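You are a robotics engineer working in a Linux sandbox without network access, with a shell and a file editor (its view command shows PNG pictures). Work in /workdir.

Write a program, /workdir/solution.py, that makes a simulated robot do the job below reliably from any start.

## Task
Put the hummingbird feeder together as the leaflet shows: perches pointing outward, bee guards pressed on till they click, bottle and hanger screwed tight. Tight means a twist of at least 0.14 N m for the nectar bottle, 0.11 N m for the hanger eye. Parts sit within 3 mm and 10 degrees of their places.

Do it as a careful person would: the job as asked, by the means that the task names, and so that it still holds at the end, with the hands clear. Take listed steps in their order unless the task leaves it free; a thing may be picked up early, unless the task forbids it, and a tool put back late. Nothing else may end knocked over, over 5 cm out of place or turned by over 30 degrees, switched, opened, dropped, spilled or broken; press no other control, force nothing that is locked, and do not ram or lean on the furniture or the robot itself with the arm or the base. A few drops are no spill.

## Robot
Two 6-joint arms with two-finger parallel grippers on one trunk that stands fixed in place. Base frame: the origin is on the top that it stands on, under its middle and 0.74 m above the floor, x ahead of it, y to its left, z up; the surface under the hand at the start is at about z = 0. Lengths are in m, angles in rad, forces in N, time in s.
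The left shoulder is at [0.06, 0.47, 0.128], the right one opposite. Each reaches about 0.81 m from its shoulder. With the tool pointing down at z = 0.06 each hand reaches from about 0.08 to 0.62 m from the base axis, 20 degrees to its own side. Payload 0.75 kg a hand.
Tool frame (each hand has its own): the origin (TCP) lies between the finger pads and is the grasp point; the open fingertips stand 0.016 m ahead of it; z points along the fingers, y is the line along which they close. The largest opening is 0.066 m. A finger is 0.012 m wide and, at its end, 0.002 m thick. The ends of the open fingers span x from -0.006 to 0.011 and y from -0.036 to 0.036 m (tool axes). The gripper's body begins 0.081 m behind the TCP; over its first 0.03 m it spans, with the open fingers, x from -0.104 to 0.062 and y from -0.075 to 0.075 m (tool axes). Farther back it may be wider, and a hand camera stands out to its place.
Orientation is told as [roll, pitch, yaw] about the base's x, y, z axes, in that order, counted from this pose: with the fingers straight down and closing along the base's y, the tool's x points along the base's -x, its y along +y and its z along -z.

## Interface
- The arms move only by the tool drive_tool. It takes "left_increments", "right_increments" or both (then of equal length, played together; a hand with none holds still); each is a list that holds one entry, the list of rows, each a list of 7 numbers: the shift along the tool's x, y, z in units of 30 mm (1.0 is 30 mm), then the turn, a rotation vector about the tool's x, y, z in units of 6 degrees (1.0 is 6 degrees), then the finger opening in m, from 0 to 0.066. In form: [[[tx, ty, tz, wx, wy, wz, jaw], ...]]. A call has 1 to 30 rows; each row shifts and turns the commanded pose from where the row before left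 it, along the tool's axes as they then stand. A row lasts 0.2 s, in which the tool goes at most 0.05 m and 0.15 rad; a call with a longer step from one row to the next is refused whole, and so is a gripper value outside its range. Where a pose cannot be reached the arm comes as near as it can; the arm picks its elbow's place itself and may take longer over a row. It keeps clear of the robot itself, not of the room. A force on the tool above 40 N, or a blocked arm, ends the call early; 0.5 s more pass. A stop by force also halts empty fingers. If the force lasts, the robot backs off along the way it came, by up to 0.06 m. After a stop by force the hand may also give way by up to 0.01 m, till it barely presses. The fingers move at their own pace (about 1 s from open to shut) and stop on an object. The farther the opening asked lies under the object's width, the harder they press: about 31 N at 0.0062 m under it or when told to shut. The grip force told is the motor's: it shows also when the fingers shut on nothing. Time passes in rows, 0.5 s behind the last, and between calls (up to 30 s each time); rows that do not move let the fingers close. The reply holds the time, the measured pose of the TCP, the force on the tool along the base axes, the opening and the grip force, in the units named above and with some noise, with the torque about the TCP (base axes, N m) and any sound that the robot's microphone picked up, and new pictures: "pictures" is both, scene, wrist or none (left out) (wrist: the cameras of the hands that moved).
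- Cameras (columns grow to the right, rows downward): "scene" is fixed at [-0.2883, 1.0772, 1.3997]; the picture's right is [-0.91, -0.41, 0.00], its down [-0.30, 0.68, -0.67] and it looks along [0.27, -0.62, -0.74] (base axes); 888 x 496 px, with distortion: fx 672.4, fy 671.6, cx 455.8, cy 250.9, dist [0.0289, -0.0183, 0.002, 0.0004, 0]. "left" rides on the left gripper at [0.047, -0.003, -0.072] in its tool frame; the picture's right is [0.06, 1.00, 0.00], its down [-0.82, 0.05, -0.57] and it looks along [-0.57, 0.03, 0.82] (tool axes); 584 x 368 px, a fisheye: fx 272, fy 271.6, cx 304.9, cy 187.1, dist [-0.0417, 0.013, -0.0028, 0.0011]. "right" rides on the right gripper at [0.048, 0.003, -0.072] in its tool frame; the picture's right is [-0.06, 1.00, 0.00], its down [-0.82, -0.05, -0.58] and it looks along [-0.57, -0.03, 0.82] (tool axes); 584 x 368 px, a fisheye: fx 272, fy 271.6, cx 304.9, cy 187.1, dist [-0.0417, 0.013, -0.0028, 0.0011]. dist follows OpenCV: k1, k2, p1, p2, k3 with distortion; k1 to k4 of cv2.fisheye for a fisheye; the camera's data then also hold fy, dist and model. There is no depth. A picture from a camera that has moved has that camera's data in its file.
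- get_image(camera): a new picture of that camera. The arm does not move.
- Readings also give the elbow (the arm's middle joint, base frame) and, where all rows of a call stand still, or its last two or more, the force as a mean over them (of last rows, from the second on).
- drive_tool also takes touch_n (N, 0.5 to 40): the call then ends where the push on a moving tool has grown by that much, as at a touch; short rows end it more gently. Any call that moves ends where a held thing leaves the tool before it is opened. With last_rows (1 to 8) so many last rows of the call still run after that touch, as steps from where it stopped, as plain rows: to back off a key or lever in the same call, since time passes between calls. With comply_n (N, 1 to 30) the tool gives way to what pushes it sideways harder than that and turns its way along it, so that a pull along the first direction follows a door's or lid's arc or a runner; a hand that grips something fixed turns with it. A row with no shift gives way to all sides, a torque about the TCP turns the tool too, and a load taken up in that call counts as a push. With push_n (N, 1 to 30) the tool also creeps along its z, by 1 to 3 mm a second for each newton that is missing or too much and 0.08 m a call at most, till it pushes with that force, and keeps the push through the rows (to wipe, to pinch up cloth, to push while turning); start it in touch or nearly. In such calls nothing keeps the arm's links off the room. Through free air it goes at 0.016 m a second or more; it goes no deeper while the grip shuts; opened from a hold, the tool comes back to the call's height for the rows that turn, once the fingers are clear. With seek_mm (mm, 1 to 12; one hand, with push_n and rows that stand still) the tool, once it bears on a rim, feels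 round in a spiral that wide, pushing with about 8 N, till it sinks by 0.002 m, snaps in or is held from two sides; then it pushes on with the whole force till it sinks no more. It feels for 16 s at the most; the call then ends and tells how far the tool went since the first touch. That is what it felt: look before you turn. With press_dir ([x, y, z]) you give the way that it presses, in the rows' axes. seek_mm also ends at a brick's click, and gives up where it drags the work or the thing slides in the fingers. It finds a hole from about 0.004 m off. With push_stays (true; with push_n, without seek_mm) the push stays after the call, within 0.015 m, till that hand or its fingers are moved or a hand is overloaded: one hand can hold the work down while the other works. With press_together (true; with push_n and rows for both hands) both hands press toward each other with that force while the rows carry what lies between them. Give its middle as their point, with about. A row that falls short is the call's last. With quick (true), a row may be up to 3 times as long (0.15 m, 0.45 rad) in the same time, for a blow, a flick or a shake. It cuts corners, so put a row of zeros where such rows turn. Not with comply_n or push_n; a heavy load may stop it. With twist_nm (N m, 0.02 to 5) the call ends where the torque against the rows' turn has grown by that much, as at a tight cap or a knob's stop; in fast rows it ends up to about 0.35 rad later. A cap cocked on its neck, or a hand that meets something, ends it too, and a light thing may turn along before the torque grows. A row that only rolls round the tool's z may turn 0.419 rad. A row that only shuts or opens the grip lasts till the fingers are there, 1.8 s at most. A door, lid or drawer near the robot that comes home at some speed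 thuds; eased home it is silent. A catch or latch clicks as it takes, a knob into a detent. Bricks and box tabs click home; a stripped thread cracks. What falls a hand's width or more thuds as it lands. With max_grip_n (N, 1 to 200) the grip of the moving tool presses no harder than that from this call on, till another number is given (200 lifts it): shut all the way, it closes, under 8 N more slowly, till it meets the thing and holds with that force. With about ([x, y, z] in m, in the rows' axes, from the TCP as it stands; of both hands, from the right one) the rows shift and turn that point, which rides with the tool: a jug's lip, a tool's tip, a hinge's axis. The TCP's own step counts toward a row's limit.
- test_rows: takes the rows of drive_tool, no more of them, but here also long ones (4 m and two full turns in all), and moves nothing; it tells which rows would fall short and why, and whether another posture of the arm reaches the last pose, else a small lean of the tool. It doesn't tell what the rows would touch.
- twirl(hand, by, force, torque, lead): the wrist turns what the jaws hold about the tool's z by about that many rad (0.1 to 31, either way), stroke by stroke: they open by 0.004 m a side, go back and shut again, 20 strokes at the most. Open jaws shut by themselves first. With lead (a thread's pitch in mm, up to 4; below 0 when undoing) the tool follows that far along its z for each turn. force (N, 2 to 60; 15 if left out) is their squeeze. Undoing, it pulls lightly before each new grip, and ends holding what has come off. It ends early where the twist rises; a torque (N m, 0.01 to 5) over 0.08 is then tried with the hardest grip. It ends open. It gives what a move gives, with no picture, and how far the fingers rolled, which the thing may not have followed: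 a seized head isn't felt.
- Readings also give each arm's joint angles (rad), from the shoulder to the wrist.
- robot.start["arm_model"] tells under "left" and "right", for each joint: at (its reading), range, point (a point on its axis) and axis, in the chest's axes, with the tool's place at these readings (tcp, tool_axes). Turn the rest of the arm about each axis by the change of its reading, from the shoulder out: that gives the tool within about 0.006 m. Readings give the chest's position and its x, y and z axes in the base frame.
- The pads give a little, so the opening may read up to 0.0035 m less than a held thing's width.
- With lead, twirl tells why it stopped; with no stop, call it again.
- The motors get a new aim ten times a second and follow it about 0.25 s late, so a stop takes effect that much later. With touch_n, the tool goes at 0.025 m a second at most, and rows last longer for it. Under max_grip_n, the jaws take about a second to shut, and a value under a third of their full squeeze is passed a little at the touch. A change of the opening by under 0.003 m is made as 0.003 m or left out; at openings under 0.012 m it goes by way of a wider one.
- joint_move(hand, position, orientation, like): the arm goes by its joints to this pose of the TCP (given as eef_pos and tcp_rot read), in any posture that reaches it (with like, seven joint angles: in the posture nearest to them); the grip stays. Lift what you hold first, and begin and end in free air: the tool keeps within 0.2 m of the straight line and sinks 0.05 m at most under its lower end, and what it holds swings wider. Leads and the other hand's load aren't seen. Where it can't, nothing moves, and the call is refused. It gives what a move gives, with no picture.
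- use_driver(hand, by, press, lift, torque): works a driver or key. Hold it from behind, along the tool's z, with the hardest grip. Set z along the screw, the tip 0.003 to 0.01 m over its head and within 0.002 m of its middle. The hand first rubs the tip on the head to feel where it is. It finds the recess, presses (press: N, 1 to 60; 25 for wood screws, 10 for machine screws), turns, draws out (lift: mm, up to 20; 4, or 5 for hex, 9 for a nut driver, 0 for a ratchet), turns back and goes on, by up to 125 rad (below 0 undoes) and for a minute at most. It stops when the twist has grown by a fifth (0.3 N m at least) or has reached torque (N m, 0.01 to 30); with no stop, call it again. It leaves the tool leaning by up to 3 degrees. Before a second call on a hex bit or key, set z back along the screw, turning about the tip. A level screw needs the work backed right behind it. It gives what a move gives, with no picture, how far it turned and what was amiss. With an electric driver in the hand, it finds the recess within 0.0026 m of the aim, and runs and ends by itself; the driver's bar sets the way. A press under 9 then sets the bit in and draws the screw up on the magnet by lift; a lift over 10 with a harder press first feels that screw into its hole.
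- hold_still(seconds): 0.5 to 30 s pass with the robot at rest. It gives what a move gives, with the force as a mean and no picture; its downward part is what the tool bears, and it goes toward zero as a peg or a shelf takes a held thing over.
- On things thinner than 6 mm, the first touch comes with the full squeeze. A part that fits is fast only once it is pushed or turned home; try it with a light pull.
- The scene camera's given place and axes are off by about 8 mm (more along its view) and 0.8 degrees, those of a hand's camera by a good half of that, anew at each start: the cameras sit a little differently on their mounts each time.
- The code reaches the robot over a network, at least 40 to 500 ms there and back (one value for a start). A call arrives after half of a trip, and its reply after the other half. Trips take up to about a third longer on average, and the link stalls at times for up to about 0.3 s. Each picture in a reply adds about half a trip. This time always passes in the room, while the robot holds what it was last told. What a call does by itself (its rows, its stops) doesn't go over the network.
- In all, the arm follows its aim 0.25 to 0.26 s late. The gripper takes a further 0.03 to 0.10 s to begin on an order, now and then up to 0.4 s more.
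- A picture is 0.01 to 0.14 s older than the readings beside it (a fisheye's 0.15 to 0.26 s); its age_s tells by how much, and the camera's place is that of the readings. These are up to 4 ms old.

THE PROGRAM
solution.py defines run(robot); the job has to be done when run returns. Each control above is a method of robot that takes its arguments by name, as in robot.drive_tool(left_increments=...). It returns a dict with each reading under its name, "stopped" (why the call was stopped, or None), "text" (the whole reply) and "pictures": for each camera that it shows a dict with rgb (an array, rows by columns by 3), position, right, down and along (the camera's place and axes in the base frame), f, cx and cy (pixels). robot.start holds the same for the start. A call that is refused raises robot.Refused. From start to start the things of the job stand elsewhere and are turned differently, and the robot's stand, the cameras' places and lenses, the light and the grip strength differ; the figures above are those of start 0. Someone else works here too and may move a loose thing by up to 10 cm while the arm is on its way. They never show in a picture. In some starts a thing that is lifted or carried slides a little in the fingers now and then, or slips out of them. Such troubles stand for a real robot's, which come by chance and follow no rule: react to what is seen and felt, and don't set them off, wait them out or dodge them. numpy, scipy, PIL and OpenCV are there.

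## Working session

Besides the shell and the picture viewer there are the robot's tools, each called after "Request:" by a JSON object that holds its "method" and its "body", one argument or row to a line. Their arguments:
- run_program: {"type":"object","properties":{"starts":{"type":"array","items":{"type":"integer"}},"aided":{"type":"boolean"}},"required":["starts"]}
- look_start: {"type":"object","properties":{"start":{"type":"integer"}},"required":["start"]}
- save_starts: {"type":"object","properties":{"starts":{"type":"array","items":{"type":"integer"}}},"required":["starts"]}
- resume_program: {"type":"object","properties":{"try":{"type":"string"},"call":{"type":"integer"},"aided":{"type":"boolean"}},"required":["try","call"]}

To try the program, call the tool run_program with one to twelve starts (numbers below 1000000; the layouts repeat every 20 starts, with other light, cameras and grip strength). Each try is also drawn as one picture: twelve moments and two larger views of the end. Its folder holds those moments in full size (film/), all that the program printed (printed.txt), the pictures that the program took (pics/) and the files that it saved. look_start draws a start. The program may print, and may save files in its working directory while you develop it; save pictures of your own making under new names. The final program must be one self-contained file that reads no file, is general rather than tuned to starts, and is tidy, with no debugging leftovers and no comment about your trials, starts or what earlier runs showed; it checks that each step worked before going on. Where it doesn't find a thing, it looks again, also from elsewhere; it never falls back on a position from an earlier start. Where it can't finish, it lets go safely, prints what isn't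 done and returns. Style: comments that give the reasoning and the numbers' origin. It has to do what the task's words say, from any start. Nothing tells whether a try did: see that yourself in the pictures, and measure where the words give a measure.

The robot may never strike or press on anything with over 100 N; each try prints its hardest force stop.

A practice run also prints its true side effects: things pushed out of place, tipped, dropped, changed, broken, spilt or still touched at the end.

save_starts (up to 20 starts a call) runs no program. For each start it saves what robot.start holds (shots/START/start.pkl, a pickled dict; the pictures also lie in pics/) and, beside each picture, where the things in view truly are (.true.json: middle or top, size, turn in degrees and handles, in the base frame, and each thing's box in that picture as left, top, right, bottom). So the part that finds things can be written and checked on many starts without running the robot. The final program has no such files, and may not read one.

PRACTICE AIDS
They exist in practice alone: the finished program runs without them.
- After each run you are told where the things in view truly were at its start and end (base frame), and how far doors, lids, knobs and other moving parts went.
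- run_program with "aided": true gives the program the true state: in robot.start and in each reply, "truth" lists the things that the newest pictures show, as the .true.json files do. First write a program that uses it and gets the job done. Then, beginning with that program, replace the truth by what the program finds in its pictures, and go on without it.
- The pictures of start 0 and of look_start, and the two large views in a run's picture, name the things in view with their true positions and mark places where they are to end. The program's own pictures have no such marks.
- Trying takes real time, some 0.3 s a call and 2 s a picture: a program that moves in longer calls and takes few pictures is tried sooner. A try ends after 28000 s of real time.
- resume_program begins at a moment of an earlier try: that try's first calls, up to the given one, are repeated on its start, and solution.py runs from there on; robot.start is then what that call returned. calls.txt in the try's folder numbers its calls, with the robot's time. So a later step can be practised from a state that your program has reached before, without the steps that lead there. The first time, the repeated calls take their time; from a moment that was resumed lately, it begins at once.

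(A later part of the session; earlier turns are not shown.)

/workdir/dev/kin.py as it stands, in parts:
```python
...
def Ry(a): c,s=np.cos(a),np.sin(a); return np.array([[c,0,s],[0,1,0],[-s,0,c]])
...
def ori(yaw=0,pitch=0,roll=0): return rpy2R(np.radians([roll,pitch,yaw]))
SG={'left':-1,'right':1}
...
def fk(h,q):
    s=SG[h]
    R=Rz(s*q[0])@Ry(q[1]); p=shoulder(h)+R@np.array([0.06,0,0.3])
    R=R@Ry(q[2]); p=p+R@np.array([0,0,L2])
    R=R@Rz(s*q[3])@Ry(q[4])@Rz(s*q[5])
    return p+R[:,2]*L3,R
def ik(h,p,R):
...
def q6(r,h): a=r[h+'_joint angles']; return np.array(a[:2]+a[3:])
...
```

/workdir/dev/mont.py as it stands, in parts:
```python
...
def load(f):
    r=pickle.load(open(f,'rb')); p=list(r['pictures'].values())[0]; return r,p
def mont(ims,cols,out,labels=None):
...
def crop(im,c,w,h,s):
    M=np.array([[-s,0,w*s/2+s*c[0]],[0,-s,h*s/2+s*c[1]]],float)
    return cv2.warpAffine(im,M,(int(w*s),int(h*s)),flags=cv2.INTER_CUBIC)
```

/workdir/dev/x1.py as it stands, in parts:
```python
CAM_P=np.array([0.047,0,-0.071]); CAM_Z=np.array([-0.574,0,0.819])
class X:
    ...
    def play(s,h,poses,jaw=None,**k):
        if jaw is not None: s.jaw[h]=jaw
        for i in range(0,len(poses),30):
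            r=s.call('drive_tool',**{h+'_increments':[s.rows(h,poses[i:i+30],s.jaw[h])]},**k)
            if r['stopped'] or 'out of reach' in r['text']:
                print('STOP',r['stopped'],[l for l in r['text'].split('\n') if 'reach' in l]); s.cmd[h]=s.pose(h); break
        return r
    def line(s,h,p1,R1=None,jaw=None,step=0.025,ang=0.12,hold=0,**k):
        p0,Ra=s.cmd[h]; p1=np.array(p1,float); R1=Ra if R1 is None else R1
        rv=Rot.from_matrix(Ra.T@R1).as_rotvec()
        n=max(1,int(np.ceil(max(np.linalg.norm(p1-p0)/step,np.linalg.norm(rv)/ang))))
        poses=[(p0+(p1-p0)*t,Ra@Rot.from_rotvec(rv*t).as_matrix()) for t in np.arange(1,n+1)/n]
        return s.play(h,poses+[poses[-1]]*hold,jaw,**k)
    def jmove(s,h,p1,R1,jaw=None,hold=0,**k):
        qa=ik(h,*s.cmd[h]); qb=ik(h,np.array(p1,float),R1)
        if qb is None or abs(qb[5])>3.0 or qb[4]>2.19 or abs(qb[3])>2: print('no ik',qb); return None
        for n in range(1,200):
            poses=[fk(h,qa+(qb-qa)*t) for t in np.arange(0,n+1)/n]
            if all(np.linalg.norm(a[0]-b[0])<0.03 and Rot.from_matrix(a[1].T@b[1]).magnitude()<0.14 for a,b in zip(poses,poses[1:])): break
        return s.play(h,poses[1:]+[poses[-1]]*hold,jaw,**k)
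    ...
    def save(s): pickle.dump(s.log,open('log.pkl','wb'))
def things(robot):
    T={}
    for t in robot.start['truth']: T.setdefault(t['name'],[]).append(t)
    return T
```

View /workdir/start0/pics/000_scene.png

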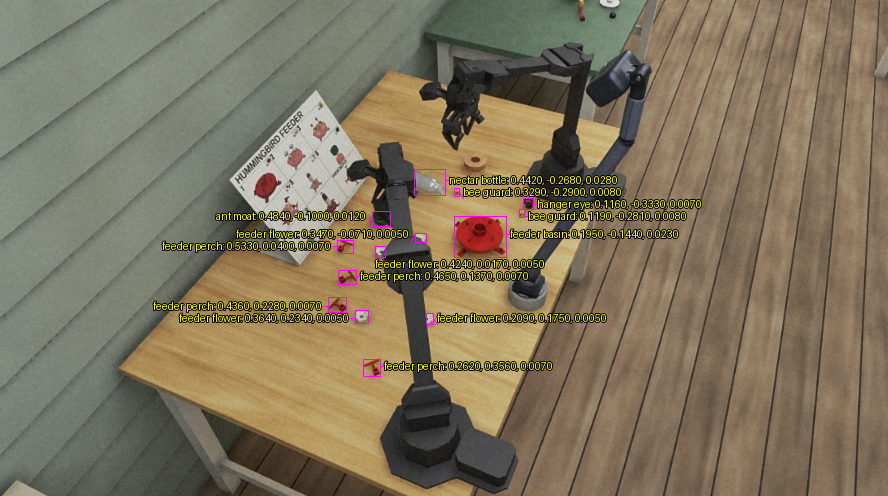

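```bash
cd /workdir; cat > dev/t7.py <<'E'
for f in('kin','mont','vis0'): exec(open(f'/workdir/dev/{f}.py').read())
fs=sorted(glob.glob('/workdir/runs/003_start0/snap*'))
ims=[];lab=[]
for f in fs:
    if any(k in f for k in('perch','flower','guard','moat','eye')):
        r,p=load(f); ims.append(crop(p['rgb'],(305,170),200,170,1.9)); lab.append(f.split('snap_')[1][:-4])
mont(ims,4,'/workdir/pics/a.png',lab)
ims=[];lab=[]
for f in fs:
    if any(k in f for k in('bottle','open')):
        r,p=load(f); ims.append(crop(p['rgb'],(292,184),584,368,1.3)); lab.append(f.split('snap_')[1][:-4])
mont(ims,2,'/workdir/pics/b.png',lab)
r,p=load(fs[0]); print(r['truth'])
E
python3 dev/t7.py; cat shots/0/pics/*scene*.true.json 2>/dev/null | head -c 2500; ls shots/0 shots/0/pics
```

```text
[{'name': 'feeder basin', 'centre': [0.195, -0.144, 0.023], 'size': [0.176, 0.176, 0.046], 'yaw': 163.0, 'tilt': 0, 'foot_top_z': [0.0, 0.046]}, {'name': 'feeder flower', 'centre': [0.347, -0.071, 0.005], 'size': [0.033, 0.033, 0.01], 'yaw': -111.0, 'tilt': 0, 'foot_top_z': [0.0, 0.01]}, {'name': 'feeder perch', 'centre': [0.436, 0.228, 0.007], 'size': [0.04, 0.042, 0.013], 'yaw': -11.0, 'tilt': 0, 'foot_top_z': [0.0, 0.013]}, {'name': 'feeder flower', 'centre': [0.364, 0.234, 0.005], 'size': [0.033, 0.033, 0.01], 'yaw': -50.0, 'tilt': 0, 'foot_top_z': [0.0, 0.01]}, {'name': 'feeder perch', 'centre': [0.262, 0.356, 0.007], 'size': [0.04, 0.042, 0.013], 'yaw': -40.0, 'tilt': 0, 'foot_top_z': [0.0, 0.013]}, {'name': 'feeder flower', 'centre': [0.209, 0.175, 0.005], 'size': [0.033, 0.033, 0.01], 'yaw': 164.0, 'tilt': 0, 'foot_top_z': [0.0, 0.01]}, {'name': 'feeder perch', 'centre': [0.465, 0.137, 0.007], 'size': [0.04, 0.042, 0.013], 'yaw': -123.0, 'tilt': 0, 'foot_top_z': [0.0, 0.013]}, {'name': 'feeder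 flower', 'centre': [0.424, 0.017, 0.005], 'size': [0.033, 0.033, 0.01], 'yaw': -174.0, 'tilt': 0, 'foot_top_z': [0.0, 0.01]}, {'name': 'feeder perch', 'centre': [0.533, 0.04, 0.007], 'size': [0.04, 0.042, 0.013], 'yaw': -91.0, 'tilt': 0, 'foot_top_z': [0.0, 0.013]}, {'name': 'ant moat', 'centre': [0.484, -0.1, 0.012], 'size': [0.055, 0.055, 0.024], 'yaw': 99.0, 'tilt': 0, 'foot_top_z': [0.0, 0.024]}, {'name': 'bee guard', 'centre': [0.452, -0.322, 0.008], 'size': [0.016, 0.016, 0.015], 'yaw': -113.0, 'tilt': 0, 'foot_top_z': [0.0, 0.015]}, {'name': 'bee guard', 'centre': [0.329, -0.29, 0.008], 'size': [0.016, 0.016, 0.015], 'yaw': -17.0, 'tilt': 0, 'foot_top_z': [0.0, 0.015]}, {'name': 'bee guard', 'centre': [0.119, -0.281, 0.008], 'size': [0.016, 0.016, 0.015], 'yaw': -77.0, 'tilt': 0, 'foot_top_z': [0.0, 0.015]}, {'name': 'bee guard', 'centre': [0.601, -0.303, 0.008], 'size': [0.016, 0.016, 0.015], 'yaw': -107.0, 'tilt': 0, 'foot_top_z': [0.0, 0.015]}, {'name': 'nectar bottle', 'centre': [0.442, -0.268, 0.028], 'size': [0.058, 0.058, 0.164], 'yaw': -101.0, 'tilt': 88, 'foot_top_z': [-0.011, 0.067]}, {'name': 'hanger eye', 'centre': [0.116, -0.333, 0.007], 'size': [0.033, 0.021, 0.043], 'yaw': 25.0, 'tilt': 100, 'foot_top_z': [-0.007, 0.021]}]
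{"time_s": 0.0, "things": [{"name": "feeder basin", "centre": [0.195, -0.144, 0.023], "size": [0.176, 0.176, 0.046], "yaw": 163.0, "tilt": 0, "foot_top_z": [0.0, 0.046], "box": [454, 216, 506, 257]}, {"name": "feeder flower", "centre": [0.347, -0.071, 0.005], "size": [0.033, 0.033, 0.01], "yaw": -111.0, "tilt": 0, "foot_top_z": [0.0, 0.01], "box": [415, 233, 426, 242]}, {"name": "feeder perch", "centre": [0.436, 0.228, 0.007], "size": [0.04, 0.042, 0.013], "yaw": -11.0, "tilt": 0, "foot_top_z": [0.0, 0.013], "box": [328, 297, 346, 312]}, {"name": "feeder flower", "centre": [0.364, 0.234, 0.005], "size": [0.033, 0.033, 0.01], "yaw": -50.0, "tilt": 0, "foot_top_z": [0.0, 0.01], "box": [355, 310, 368, 323]}, {"name": "feeder perch", "centre": [0.262, 0.356, 0.007], "size": [0.04, 0.042, 0.013], "yaw": -40.0, "tilt": 0, "foot_top_z": [0.0, 0.013], "box": [363, 359, 380, 376]}, {"name": "feeder flower", "centre": [0.209, 0.175, 0.005], "size": [0.033, 0.033, 0.01], "yaw": 164.0, "tilt": 0, "foot_top_z": [0.0, 0.01], "box": [426, 313, 433, 324]}, {"name": "feeder perch", "centre": [0.465, 0.137, 0.007], "size": [0.04, 0.042, 0.013], "yaw": -123.0, "tilt": 0, "foot_top_z": [0.0, 0.013], "box": [338, 270, 356, 284]}, {"name": "feeder flower", "centre": [0.424, 0.017, 0.005], "size": [0.033, 0.033, 0.01], "yaw": -174.0, "tilt": 0, "foot_top_z": [0.0, 0.01], "box": [375, 246, 385, 257]}, {"name": "feeder perch", "centre": [0.533, 0.04, 0.007], "size": [0.04, 0.042, 0.013], "yaw": -91.0, "tilt": 0, "foot_top_z": [0.0, 0.013], "box": [337, 240, 353, 253]}, {"name": "ant moat", "centre": [0.484, -0.1, 0.012], "size": [0.055, 0.055, 0.024], "yaw": 99.0, "tilt": 0, "foot_top_z": [0.0, 0.024], "box": [372, 211, 390, 226]}, {"name": "bee guard", "centre": [0.452, -0.322, 0.008], "size":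 [0.016, 0.016, 0.015], "yaw": -113.0, "tilt": 0, "foot_top_z": [0.0, 0.015]}, {"name": "bee guard", "centre": [0.329, -0.29, 0.008], "size": [0.016, 0.016, 0.015], "yaw": -17.0, "tilt": 0, "foot_top_z": [0.0, 0.015], "box": [454, 188, 459, 196]}, {"name": "bee guard", "centre": [0.119, -0.281, 0.008], "size": [0.016, 0.016, 0.015], "yaw": -77.0, "tilt": 0, "foot_top_z": [0.0, 0.015], "box": [519, 209, 524, 217]}, {"name": "bee guard", "centre": [0.601, -0.303, 0.008], "size": [0.016, 0.016, 0.015], "yaw": -107.0, "tilt": 0, "foot_top_z": [0.0, 0.015]}, {"name": "nectar bottle", "centre": [0.442, -0.268, 0.028], "size": [0.058, 0.058, 0.164], "yaw": -101.0, "tilt": 88, "foot_top_z": [-0.011,shots/0:
pics
start.pkl

shots/0/pics:
000_left.json
000_left.png
000_left.true.json
000_right.json
000_right.png
000_right.true.json
000_scene.json
000_scene.png
000_scene.true.json
```

View /workdir/pics/a.png

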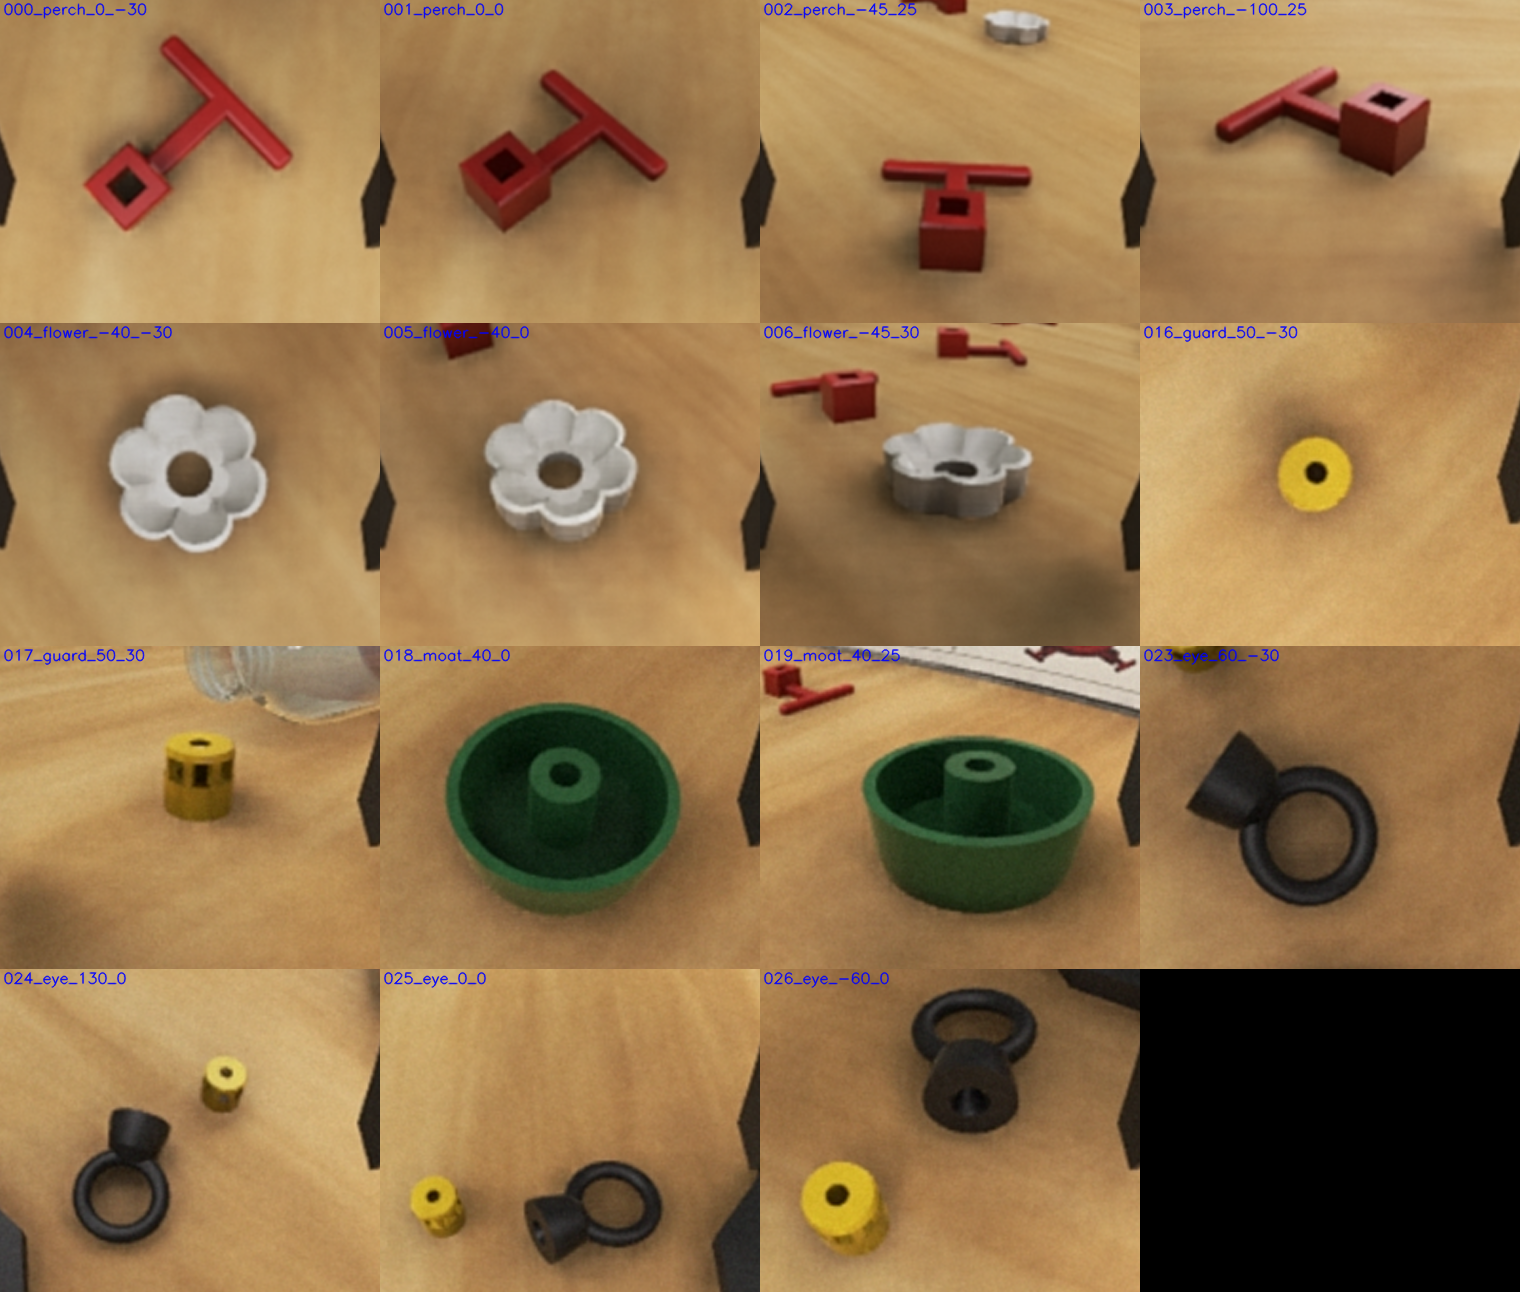

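View /workdir/pics/b.png

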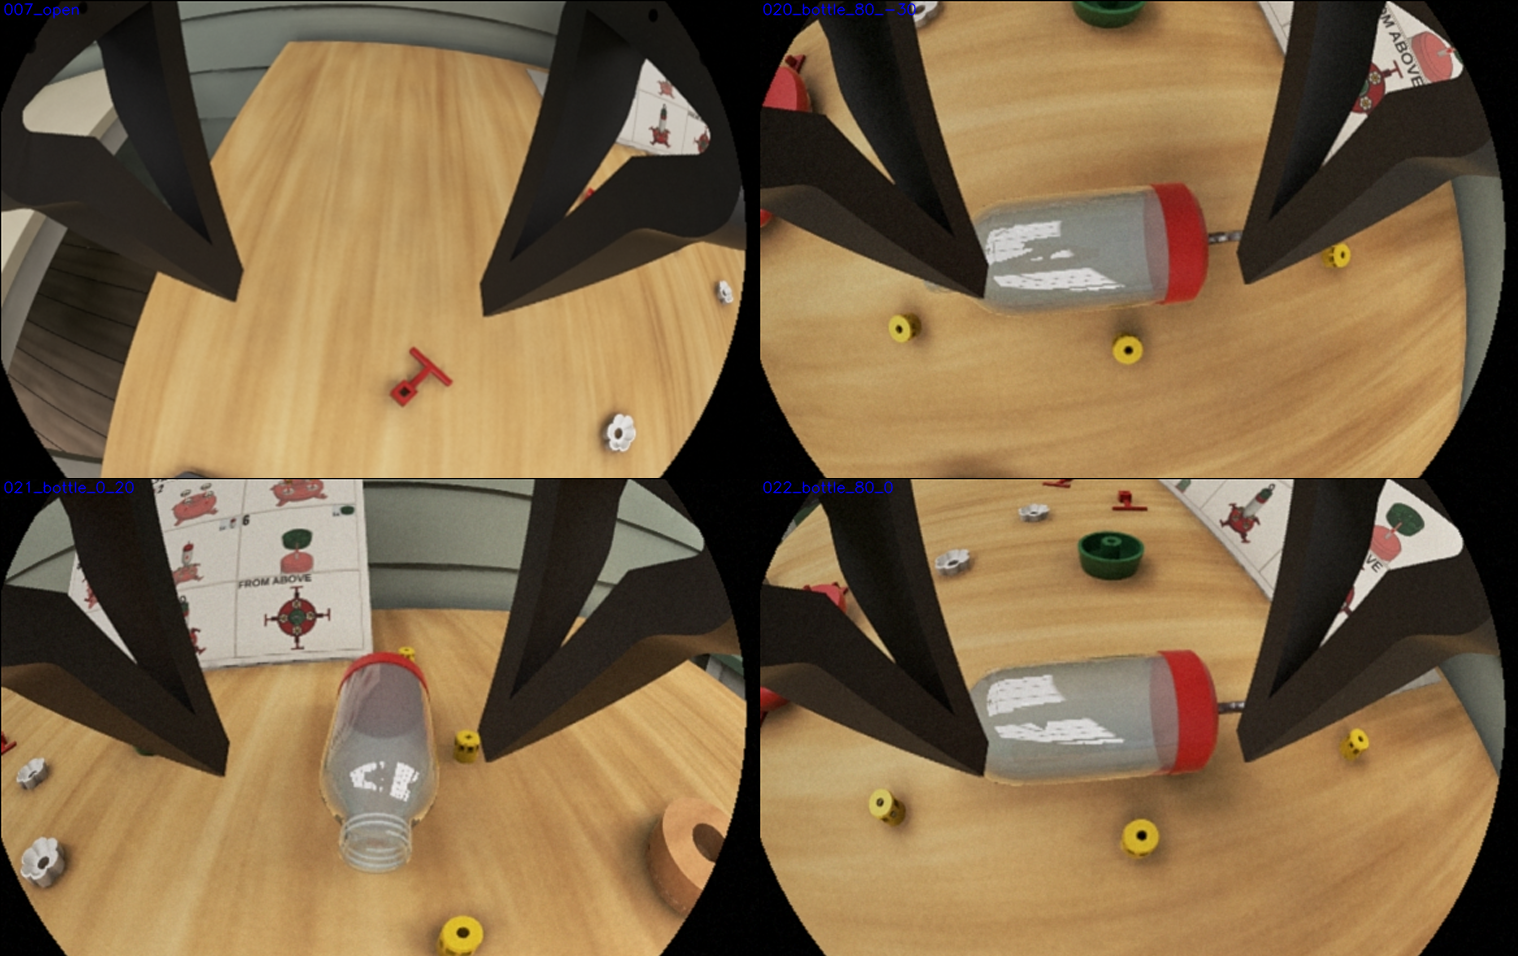

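```bash
cd /workdir; cat > dev/t8.py <<'E'
for f in('kin','mont','vis0'): exec(open(f'/workdir/dev/{f}.py').read())
np.set_printoptions(precision=1,suppress=True,linewidth=200)
def feats(h,q):
    # lever arms: d(height of elbow, wrist, tcp)/dq
    def U(q):
        p,R=fk(h,q); w=p-R[:,2]*L3; e=(Ry(q[1])@np.array([0.06,0,0.3]))[2]
        return np.array([e,w[2]-e,R[2,2],R[2,0]])
    return np.array([(U(q+e*1e-5)-U(q))/1e-5 for e in np.eye(6)])
for run in ('006_start11','006_start14','006_start2','006_start37'):
    log=pickle.load(open(f'/workdir/runs/{run}/log.pkl','rb'))
    for h in SG:
        rows=[];prev=None
        for name,k,r,cmd in log:
            if name!='drive_tool' or h+'_increments' not in k: continue
            if 'reach' in r['text'] or r['stopped']: break
            q=q6(r,h); qc=ik(h,*cmd[h])
            if prev is not None: rows.append((q,qc-q,q-prev,feats(h,q)))
            prev=q
        out=[]
        for j in range(6):
            S=[x for x in rows if abs(x[2][j])>0.02]
            if len(S)<8: continue
            g=np.array([x[3][j] for x in S]); s=np.sign([x[2][j] for x in S]); y=np.array([x[1][j] for x in S])*1000
            A={0:np.c_[s],1:np.c_[s,g[:,0],g[:,1],g[:,2]],2:np.c_[s,g[:,1],g[:,2]],3:np.c_[s,g[:,2],g[:,3]],4:np.c_[s,g[:,2],g[:,3]],5:np.c_[s,g[:,3]]}[j]
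            A=np.c_[A,np.ones(len(A))]
            x=np.linalg.lstsq(A,y,rcond=None)[0]; out.append(f'j{j} n{len(S)} {x} rms {np.std(A@x-y):.1f}')
        print(run,h,len(rows)); print('   '+'\n   '.join(out))
E
python3 dev/t8.py; python3 - <<'E'
import pickle
log=pickle.load(open('/workdir/runs/006_start11/log.pkl','rb'))
print(log[5][2]['text'][:1500]); print(log[5][2].keys())
E
```

```text
006_start11 left 82
   j0 n31 [-0.9  3. ] rms 6.1
   j1 n40 [   9.8   30.7 -362.8   -3.2 -107. ] rms 4.5
   j2 n76 [  5.8 -21.   -7.9  -7.3] rms 6.8
   j3 n32 [  1.6 -14.5   7.    1.5] rms 8.9
   j4 n74 [ 1.6 11.3  1.1  2. ] rms 5.0
   j5 n43 [ 3.3 20.7  6.3] rms 8.4
006_start11 right 77
   j0 n30 [-0.9  8.8] rms 29.8
   j1 n40 [  12.6   65.1 -335.7   -4.1  -95.1] rms 3.1
   j2 n70 [   7.7 -143.    11.1  -40.6] rms 5.7
   j3 n31 [  3.4 -29.5   6.6   0.3] rms 8.4
   j4 n71 [ 2.1  7.  -0.5 -2.2] rms 7.9
   j5 n42 [  8.8 -15.3   4.8] rms 16.3
006_start14 left 78
   j0 n30 [0.2 2.3] rms 6.1
   j1 n42 [  12.3   57.8 -114.6   -7.5  -30.2] rms 4.6
   j2 n71 [  9.6 -65.9  14.9 -21.1] rms 7.2
   j3 n33 [ 0.6 -9.1  6.9  4.3] rms 6.2
   j4 n71 [ 3.1 -3.9  2.3  1.2] rms 5.0
   j5 n49 [ 3.  -2.6  4.5] rms 7.7
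006_start14 right 82
   j0 n30 [-2.4  1.9] rms 8.1
   j1 n43 [  10.    44.5 -154.2    1.2  -39.6] rms 3.4
   j2 n72 [  8.7 119.5   5.   30.2] rms 4.3
   j3 n29 [  1.5 -15.    6.9   3.6] rms 6.6
   j4 n73 [ 2.5  4.7 -1.1  0. ] rms 3.3
   j5 n37 [4.4 0.  2. ] rms 9.7
006_start2 left 75
   j0 n28 [-1.3  0.3] rms 8.4
   j1 n41 [ 10.7  49.5 -27.8   6.3  -3.8] rms 3.6
   j2 n67 [ 8.4 53.9  4.  11. ] rms 6.4
   j3 n30 [  0.1 -11.3   8.    2.2] rms 6.2
   j4 n69 [ 3.4 -1.1  0.5  2.9] rms 4.5
   j5 n42 [ 2.6 -1.7  1.2] rms 11.9
006_start2 right 79
   j0 n29 [0.9 0.7] rms 5.6
   j1 n41 [ 10.9  68.8 -91.2  -3.6 -23.3] rms 5.5
   j2 n71 [   7.5 -270.6    4.3  -80. ] rms 9.5
   j3 n29 [ 2.  -0.8  6.3  5.9] rms 8.3
   j4 n71 [ 1.9  5.6 -0.1  0.8] rms 5.8
   j5 n39 [ 5.3  1.  -0.8] rms 7.7
006_start37 left 49
   j0 n19 [-0.4  2.8] rms 6.7
   j1 n26 [  8.3  14.5 -48.   -2.4 -13. ] rms 4.3
   j2 n48 [  7.8 -68.6  10.1 -23.5] rms 5.8
   j3 n22 [  1.8 -12.5  10.8  -1.1] rms 4.7
   j4 n48 [ 2.  -0.7 -1.6  1.8] rms 3.7
   j5 n34 [ 1.2 11.2  4.5] rms 9.0
006_start37 right 78
   j0 n28 [ 0.4 -1. ] rms 4.5
   j1 n36 [   15.7   123.9 -1320.      5.6  -382.3] rms 8.1
   j2 n72 [  3.5 993.7   1.8 304.3] rms 18.3
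   j3 n28 [  4.5 -16.5   5.1   6.6] rms 7.8
   j4 n72 [-0.3  6.1  1.3 -7.1] rms 10.2
   j5 n48 [5.1 5.8 2.7] rms 5.6
time_s: 19.7
left_eef_pos: [0.2261, 0.0353, 0.1089]
left_tcp_rot: [0.25, -0.183, -1.046]
left_wrist_force: [0.3, -0.5, 2.1]
left_wrist_torque: [0.11, 0.06, -0.05]
left_opening: 0.0661
left_grip_force: 0.0
left_joint angles: [1.328, 0.34, 0.0, 1.543, -0.316, 1.173, 0.415]
left_elbow: [0.0968, 0.318, 0.3911]
right_eef_pos: [0.251, -0.4996, 0.2488]
right_tcp_rot: [0.016, 0.004, -0.002]
right_wrist_force: [4.8, 0.7, 3.1]
right_wrist_torque: [-0.05, 0.11, -0.06]
right_opening: 0.0661
right_grip_force: 0.0
right_joint angles: [-0.169, -0.543, 0.0, 2.004, 0.016, 1.688, -0.166]
right_elbow: [-0.0418, -0.452, 0.4159]
left joints allow a turn about the tool's z of: [3.491, -2.618]
chest position: [0.0, -0.0002, 0.128]
chest axes: [[1.0, 0.0, 0.0], [0.0, 1.0, 0.0], [0.0, 0.0, 1.0]]
dict_keys(['stopped', 'text', 'time_s', 'left_eef_pos', 'left_tcp_rot', 'left_wrist_force', 'left_wrist_torque', 'left_opening', 'left_grip_force', 'left_joint angles', 'left_elbow', 'right_eef_pos', 'right_tcp_rot', 'right_wrist_force', 'right_wrist_torque', 'right_opening', 'right_grip_force', 'right_joint angles', 'right_elbow', "left joints allow a turn about the tool's z of", 'chest position', 'chest axes', 'truth'])
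```

```bash
cd /workdir; cat dev/kin.py dev/x1.py > solution.py; cat >> solution.py <<'E'
def run(robot):
    x=X(robot); rng=np.random.default_rng(5)
    T=things(robot); B=np.array(T['feeder basin'][0]['centre'])
    park={'left':[0.25,0.5,0.25],'right':[0.25,-0.5,0.25]}
    for h in SG: x.jmove(h,park[h],ori())
    for h in SG:
        s=SG[h]; n=0
        while n<10:
            d=rng.uniform(0.15,0.22); yaw=rng.uniform(-180,180); R=ori(yaw,rng.uniform(-30,30),rng.uniform(-15,15))
            p=B+rng.normal(size=3)*[0.015,0.015,0]-d*R@CAM_Z-R@CAM_P
            q=ik(h,p,R)
            if q is None or p[2]<0.08 or p[0]<0.13 or p[0]>0.46 or abs(q[5])>2.9 or q[4]>2.1 or q[4]<0.8 or q[2]<0.5 or q[2]>2.4 or abs(q[3])>1: continue
            q1=ik(h,p+[0,0,0.03],R)
            if q1 is None: continue
            c=x.cmd[h][0]
            if c[2]<0.13: x.line(h,c+[0,0,0.03])
            x.jmove(h,p+[0,0,0.03],R); r=x.line(h,p,R,hold=1,pictures='wrist')
            if 'pictures' in r and h in r['pictures']:
                pickle.dump(r,open(f'snap_{x.n:03d}_{h}.pkl','wb')); x.n+=1
            n+=1
        x.line(h,x.cmd[h][0]+[0,0,0.03]); x.jmove(h,park[h],ori())
    x.jmove('right',[0.36,-0.09,0.25],ori(90,-40))
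    for jaw,step in((0.03,30),(0.066,90)):
      for yaw in range(-180,150,step)[::1 if jaw<0.05 else -1]:
        x.jmove('left',[0.36,0.10,0.11],ori(yaw),jaw=jaw,hold=3); r=dict(x.last); r['pictures']=robot.get_image(camera='right')['pictures']
        pickle.dump(r,open(f'grip_{x.n:03d}.pkl','wb')); x.n+=1
    x.jmove('left',park['left'],ori())
    # dead band of every joint at three poses
    for h in SG:
      s=SG[h]
      for p,R in (([0.25,-s*0.03,0.09],ori(s*60)),([0.4,-s*0.3,0.09],ori(s*60,-25)),([0.25,-s*0.25,0.12],ori(s*20,10))):
        x.jmove(h,p,R); q=ik(h,np.array(p),R); lag=[]
        for sg in(1,-1,1,-1):
            d=sg*np.array([1,1,-1,1,-1,1])*0.04
            x.play(h,[fk(h,q-d*t) for t in (0.5,1,1,0.75,0.5,0.3,0.15,0,0)]); lag.append((q-q6(x.last,h))*1000)
        print(h,p,np.round(lag).astype(int).tolist())
      x.jmove(h,park[h],ori())
    x.save()
E
```

```text
(no output)
```

Request:
{"method": "run_program", "body": {
  "starts": [14,11],
  "aided": true
}}

```text
start 14: the program ran to its end; ended at 269 s after 127 calls; force stops 0; side effects: none; picture: runs/007_start14/film.png
truly, at the start (base frame, m): feeder basin middle [0.205, -0.068, 0.023], turned -166.0 degrees; feeder flower middle [0.281, 0.192, 0.005], turned -49.0 degrees; feeder perch middle [0.346, 0.299, 0.007], turned -144.0 degrees; feeder flower middle [0.358, 0.19, 0.005], turned -36.0 degrees; feeder perch middle [0.427, 0.281, 0.007], turned 21.0 degrees; feeder flower middle [0.246, 0.332, 0.005], turned 137.0 degrees; feeder perch middle [0.466, 0.012, 0.007], turned 45.0 degrees; feeder flower middle [0.124, 0.078, 0.005], turned 121.0 degrees; feeder perch middle [0.529, 0.299, 0.007], turned 56.0 degrees; ant moat middle [0.408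, 0.092, 0.012], turned -105.0 degrees; bee guard middle [0.42, -0.226, 0.008], turned -84.0 degrees; bee guard middle [0.462, -0.124, 0.008], turned -70.0 degrees; bee guard middle [0.334, -0.243, 0.008], turned -111.0 degrees; bee guard middle [0.35, -0.031, 0.008], turned 94.0 degrees; nectar bottle middle [0.143, -0.254, 0.028], turned -78.0 degrees; hanger eye middle [0.492, -0.237, 0.007], turned -161.0 degrees
truly, at the end (base frame, m): feeder basin middle [0.205, -0.068, 0.023], turned -166.0 degrees; feeder flower middle [0.281, 0.192, 0.005], turned -49.0 degrees; feeder perch middle [0.346, 0.299, 0.007], turned -144.0 degrees; feeder flower middle [0.358, 0.19, 0.005], turned -36.0 degrees; feeder perch middle [0.427, 0.281, 0.007], turned 21.0 degrees; feeder flower middle [0.246, 0.332, 0.005], turned 137.0 degrees; feeder perch middle [0.466, 0.012, 0.007], turned 45.0 degrees; feeder flower middle [0.124, 0.078, 0.005], turned 121.0 degrees; ant moat middle [0.408, 0.092, 0.012], turned -105.0 degrees; bee guard middle [0.42, -0.226, 0.008], turned -84.0 degrees; bee guard middle [0.334, -0.243, 0.008], turned -111.0 degrees; bee guard middle [0.35, -0.031, 0.008], turned 94.0 degrees; nectar bottle middle [0.143, -0.254, 0.028], turned -78.0 degrees; hanger eye middle [0.492, -0.237, 0.007], turned -161.0 degrees; bottle drying block middle [0.33, -0.335, 0.011], turned -90.0 degrees
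left [0.25, 0.03, 0.09] [[6, 7, -6, 5, -5, 4], [-8, -19, 8, 3, 0, -6], [2, 10, -17, 3, 4, 1], [-6, -16, 4, 7, 4, -3]]
left [0.4, 0.3, 0.09] [[4, 9, -12, -9, -4, 8], [-4, -9, 0, -20, 2, 17], [8, 7, -9, -9, -9, 12], [-6, -10, -2, -21, 5, 19]]
left [0.25, 0.25, 0.12] [[5, 10, -11, 0, 3, 6], [-4, -6, 3, -5, 8, -1], [5, 12, -14, -1, 3, 4], [-7, -4, 3, -5, 10, -6]]
right [0.25, -0.03, 0.09] [[8, 0, -4, 5, -6, 8], [-6, -18, 4, 3, 4, -11], [6, 5, -10, 5, -3, 8], [-5, -18, 3, 0, 6, -3]]
right [0.4, -0.3, 0.09] [[4, 3, -9, -9, -7, 12], [-4, -12, 5, -20, 0, 7], [3, 7, -14, -11, 0, 7], [-1, -14, 5, -27, -2, 13]]
right [0.25, -0.25, 0.12] [[8, 8, -12, -1, 3, 6], [-4, -9, 10, -3, 3, -4], [3, 8, -11, 4, -1, 6], [-4, -9, 9, -7, 5, -4]]

start 11: the program ran to its end; ended at 285 s after 129 calls; force stops 0; side effects: none; picture: runs/007_start11/film.png
truly, at the start (base frame, m): feeder basin middle [0.292, -0.037, 0.023], turned -4.0 degrees; feeder flower middle [0.362, 0.31, 0.005], turned 179.0 degrees; feeder perch middle [0.317, 0.117, 0.007], turned -129.0 degrees; feeder flower middle [0.581, 0.291, 0.005], turned -163.0 degrees; feeder perch middle [0.268, 0.192, 0.007], turned 134.0 degrees; feeder flower middle [0.454, 0.025, 0.005], turned 140.0 degrees; feeder perch middle [0.551, 0.214, 0.007], turned 170.0 degrees; feeder flower middle [0.437, 0.18, 0.005], turned 162.0 degrees; feeder perch middle [0.288, 0.38, 0.007], turned 104.0 degrees; ant moat middle [0.174, -0.22, 0.012], turned -168.0 degrees; bee guard middle [0.453, -0.19, 0.008], turned 70.0 degrees; bee guard middle [0.542, -0.345, 0.008], turned 13.0 degrees; bee guard middle [0.466, -0.108, 0.008], turned 80.0 degrees; bee guard middle [0.385, -0.204, 0.008], turned 63.0 degrees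; nectar bottle middle [0.226, -0.359, 0.028], turned -36.0 degrees; hanger eye middle [0.525, 0.055, 0.007], turned 108.0 degrees
truly, at the end (base frame, m): feeder basin middle [0.292, -0.037, 0.023], turned -4.0 degrees; feeder flower middle [0.362, 0.31, 0.005], turned 179.0 degrees; feeder perch middle [0.317, 0.117, 0.007], turned -129.0 degrees; feeder flower middle [0.581, 0.291, 0.005], turned -163.0 degrees; feeder perch middle [0.268, 0.192, 0.007], turned 134.0 degrees; feeder flower middle [0.454, 0.025, 0.005], turned 140.0 degrees; feeder perch middle [0.551, 0.214, 0.007], turned 170.0 degrees; feeder flower middle [0.437, 0.18, 0.005], turned 162.0 degrees; feeder perch middle [0.288, 0.38, 0.007], turned 104.0 degrees; ant moat middle [0.174, -0.22, 0.012], turned -168.0 degrees; bee guard middle [0.453, -0.19, 0.008], turned 70.0 degrees; bee guard middle [0.542, -0.345, 0.008], turned 13.0 degrees; bee guard middle [0.466, -0.108, 0.008], turned 80.0 degrees; bee guard middle [0.385, -0.204, 0.008], turned 63.0 degrees; nectar bottle middle [0.226, -0.359, 0.028], turned -36.0 degrees; hanger eye middle [0.525, 0.055, 0.007], turned 108.0 degrees
left [0.25, 0.03, 0.09] [[2, 7, -8, 9, 0, 4], [-5, -19, 4, 0, 4, -10], [2, 5, -4, 10, -3, -1], [-6, -19, 8, 5, 4, -13]]
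left [0.4, 0.3, 0.09] [[8, 10, -16, -16, 2, 22], [1, -10, -2, -32, 2, 22], [4, 9, -14, -13, 0, 13], [-1, -9, -5, -27, 7, 15]]
left [0.25, 0.25, 0.12] [[3, 10, -12, 0, 5, 3], [-6, -8, 5, -5, 6, -8], [7, 10, -11, -3, 3, 11], [-6, -2, 2, -3, 10, -6]]
right [0.25, -0.03, 0.09] [[6, 0, -1, 7, -6, 6], [-6, -26, 18, 5, -5, -6], [4, -2, 4, 10, -12, 4], [-5, -25, 15, 3, -6, -1]]
right [0.4, -0.3, 0.09] [[6, 2, -5, -18, -9, 8], [-4, -14, 5, -18, 5, 7], [8, 3, -9, -20, -7, 12], [-3, -16, 9, -21, -4, 10]]
right [0.25, -0.25, 0.12] [[3, 6, -4, 4, -1, 4], [-6, -13, 12, -5, 5, -6], [1, 5, -4, 2, -2, 4], [-4, -9, 7, -8, 6, -4]]
```

```bash
cd /workdir; cat > dev/t9.py <<'E'
for f in('kin','mont','vis0'): exec(open(f'/workdir/dev/{f}.py').read())
fs=sorted(glob.glob('/workdir/runs/007_start14/grip*'))
ims=[crop(load(f)[1]['rgb'],(300,190),330,330,1.15) for f in fs[:12]]
mont(ims,4,'/workdir/pics/a.png',range(12))
E
python3 dev/t9.py
```

```text
(no output)
```

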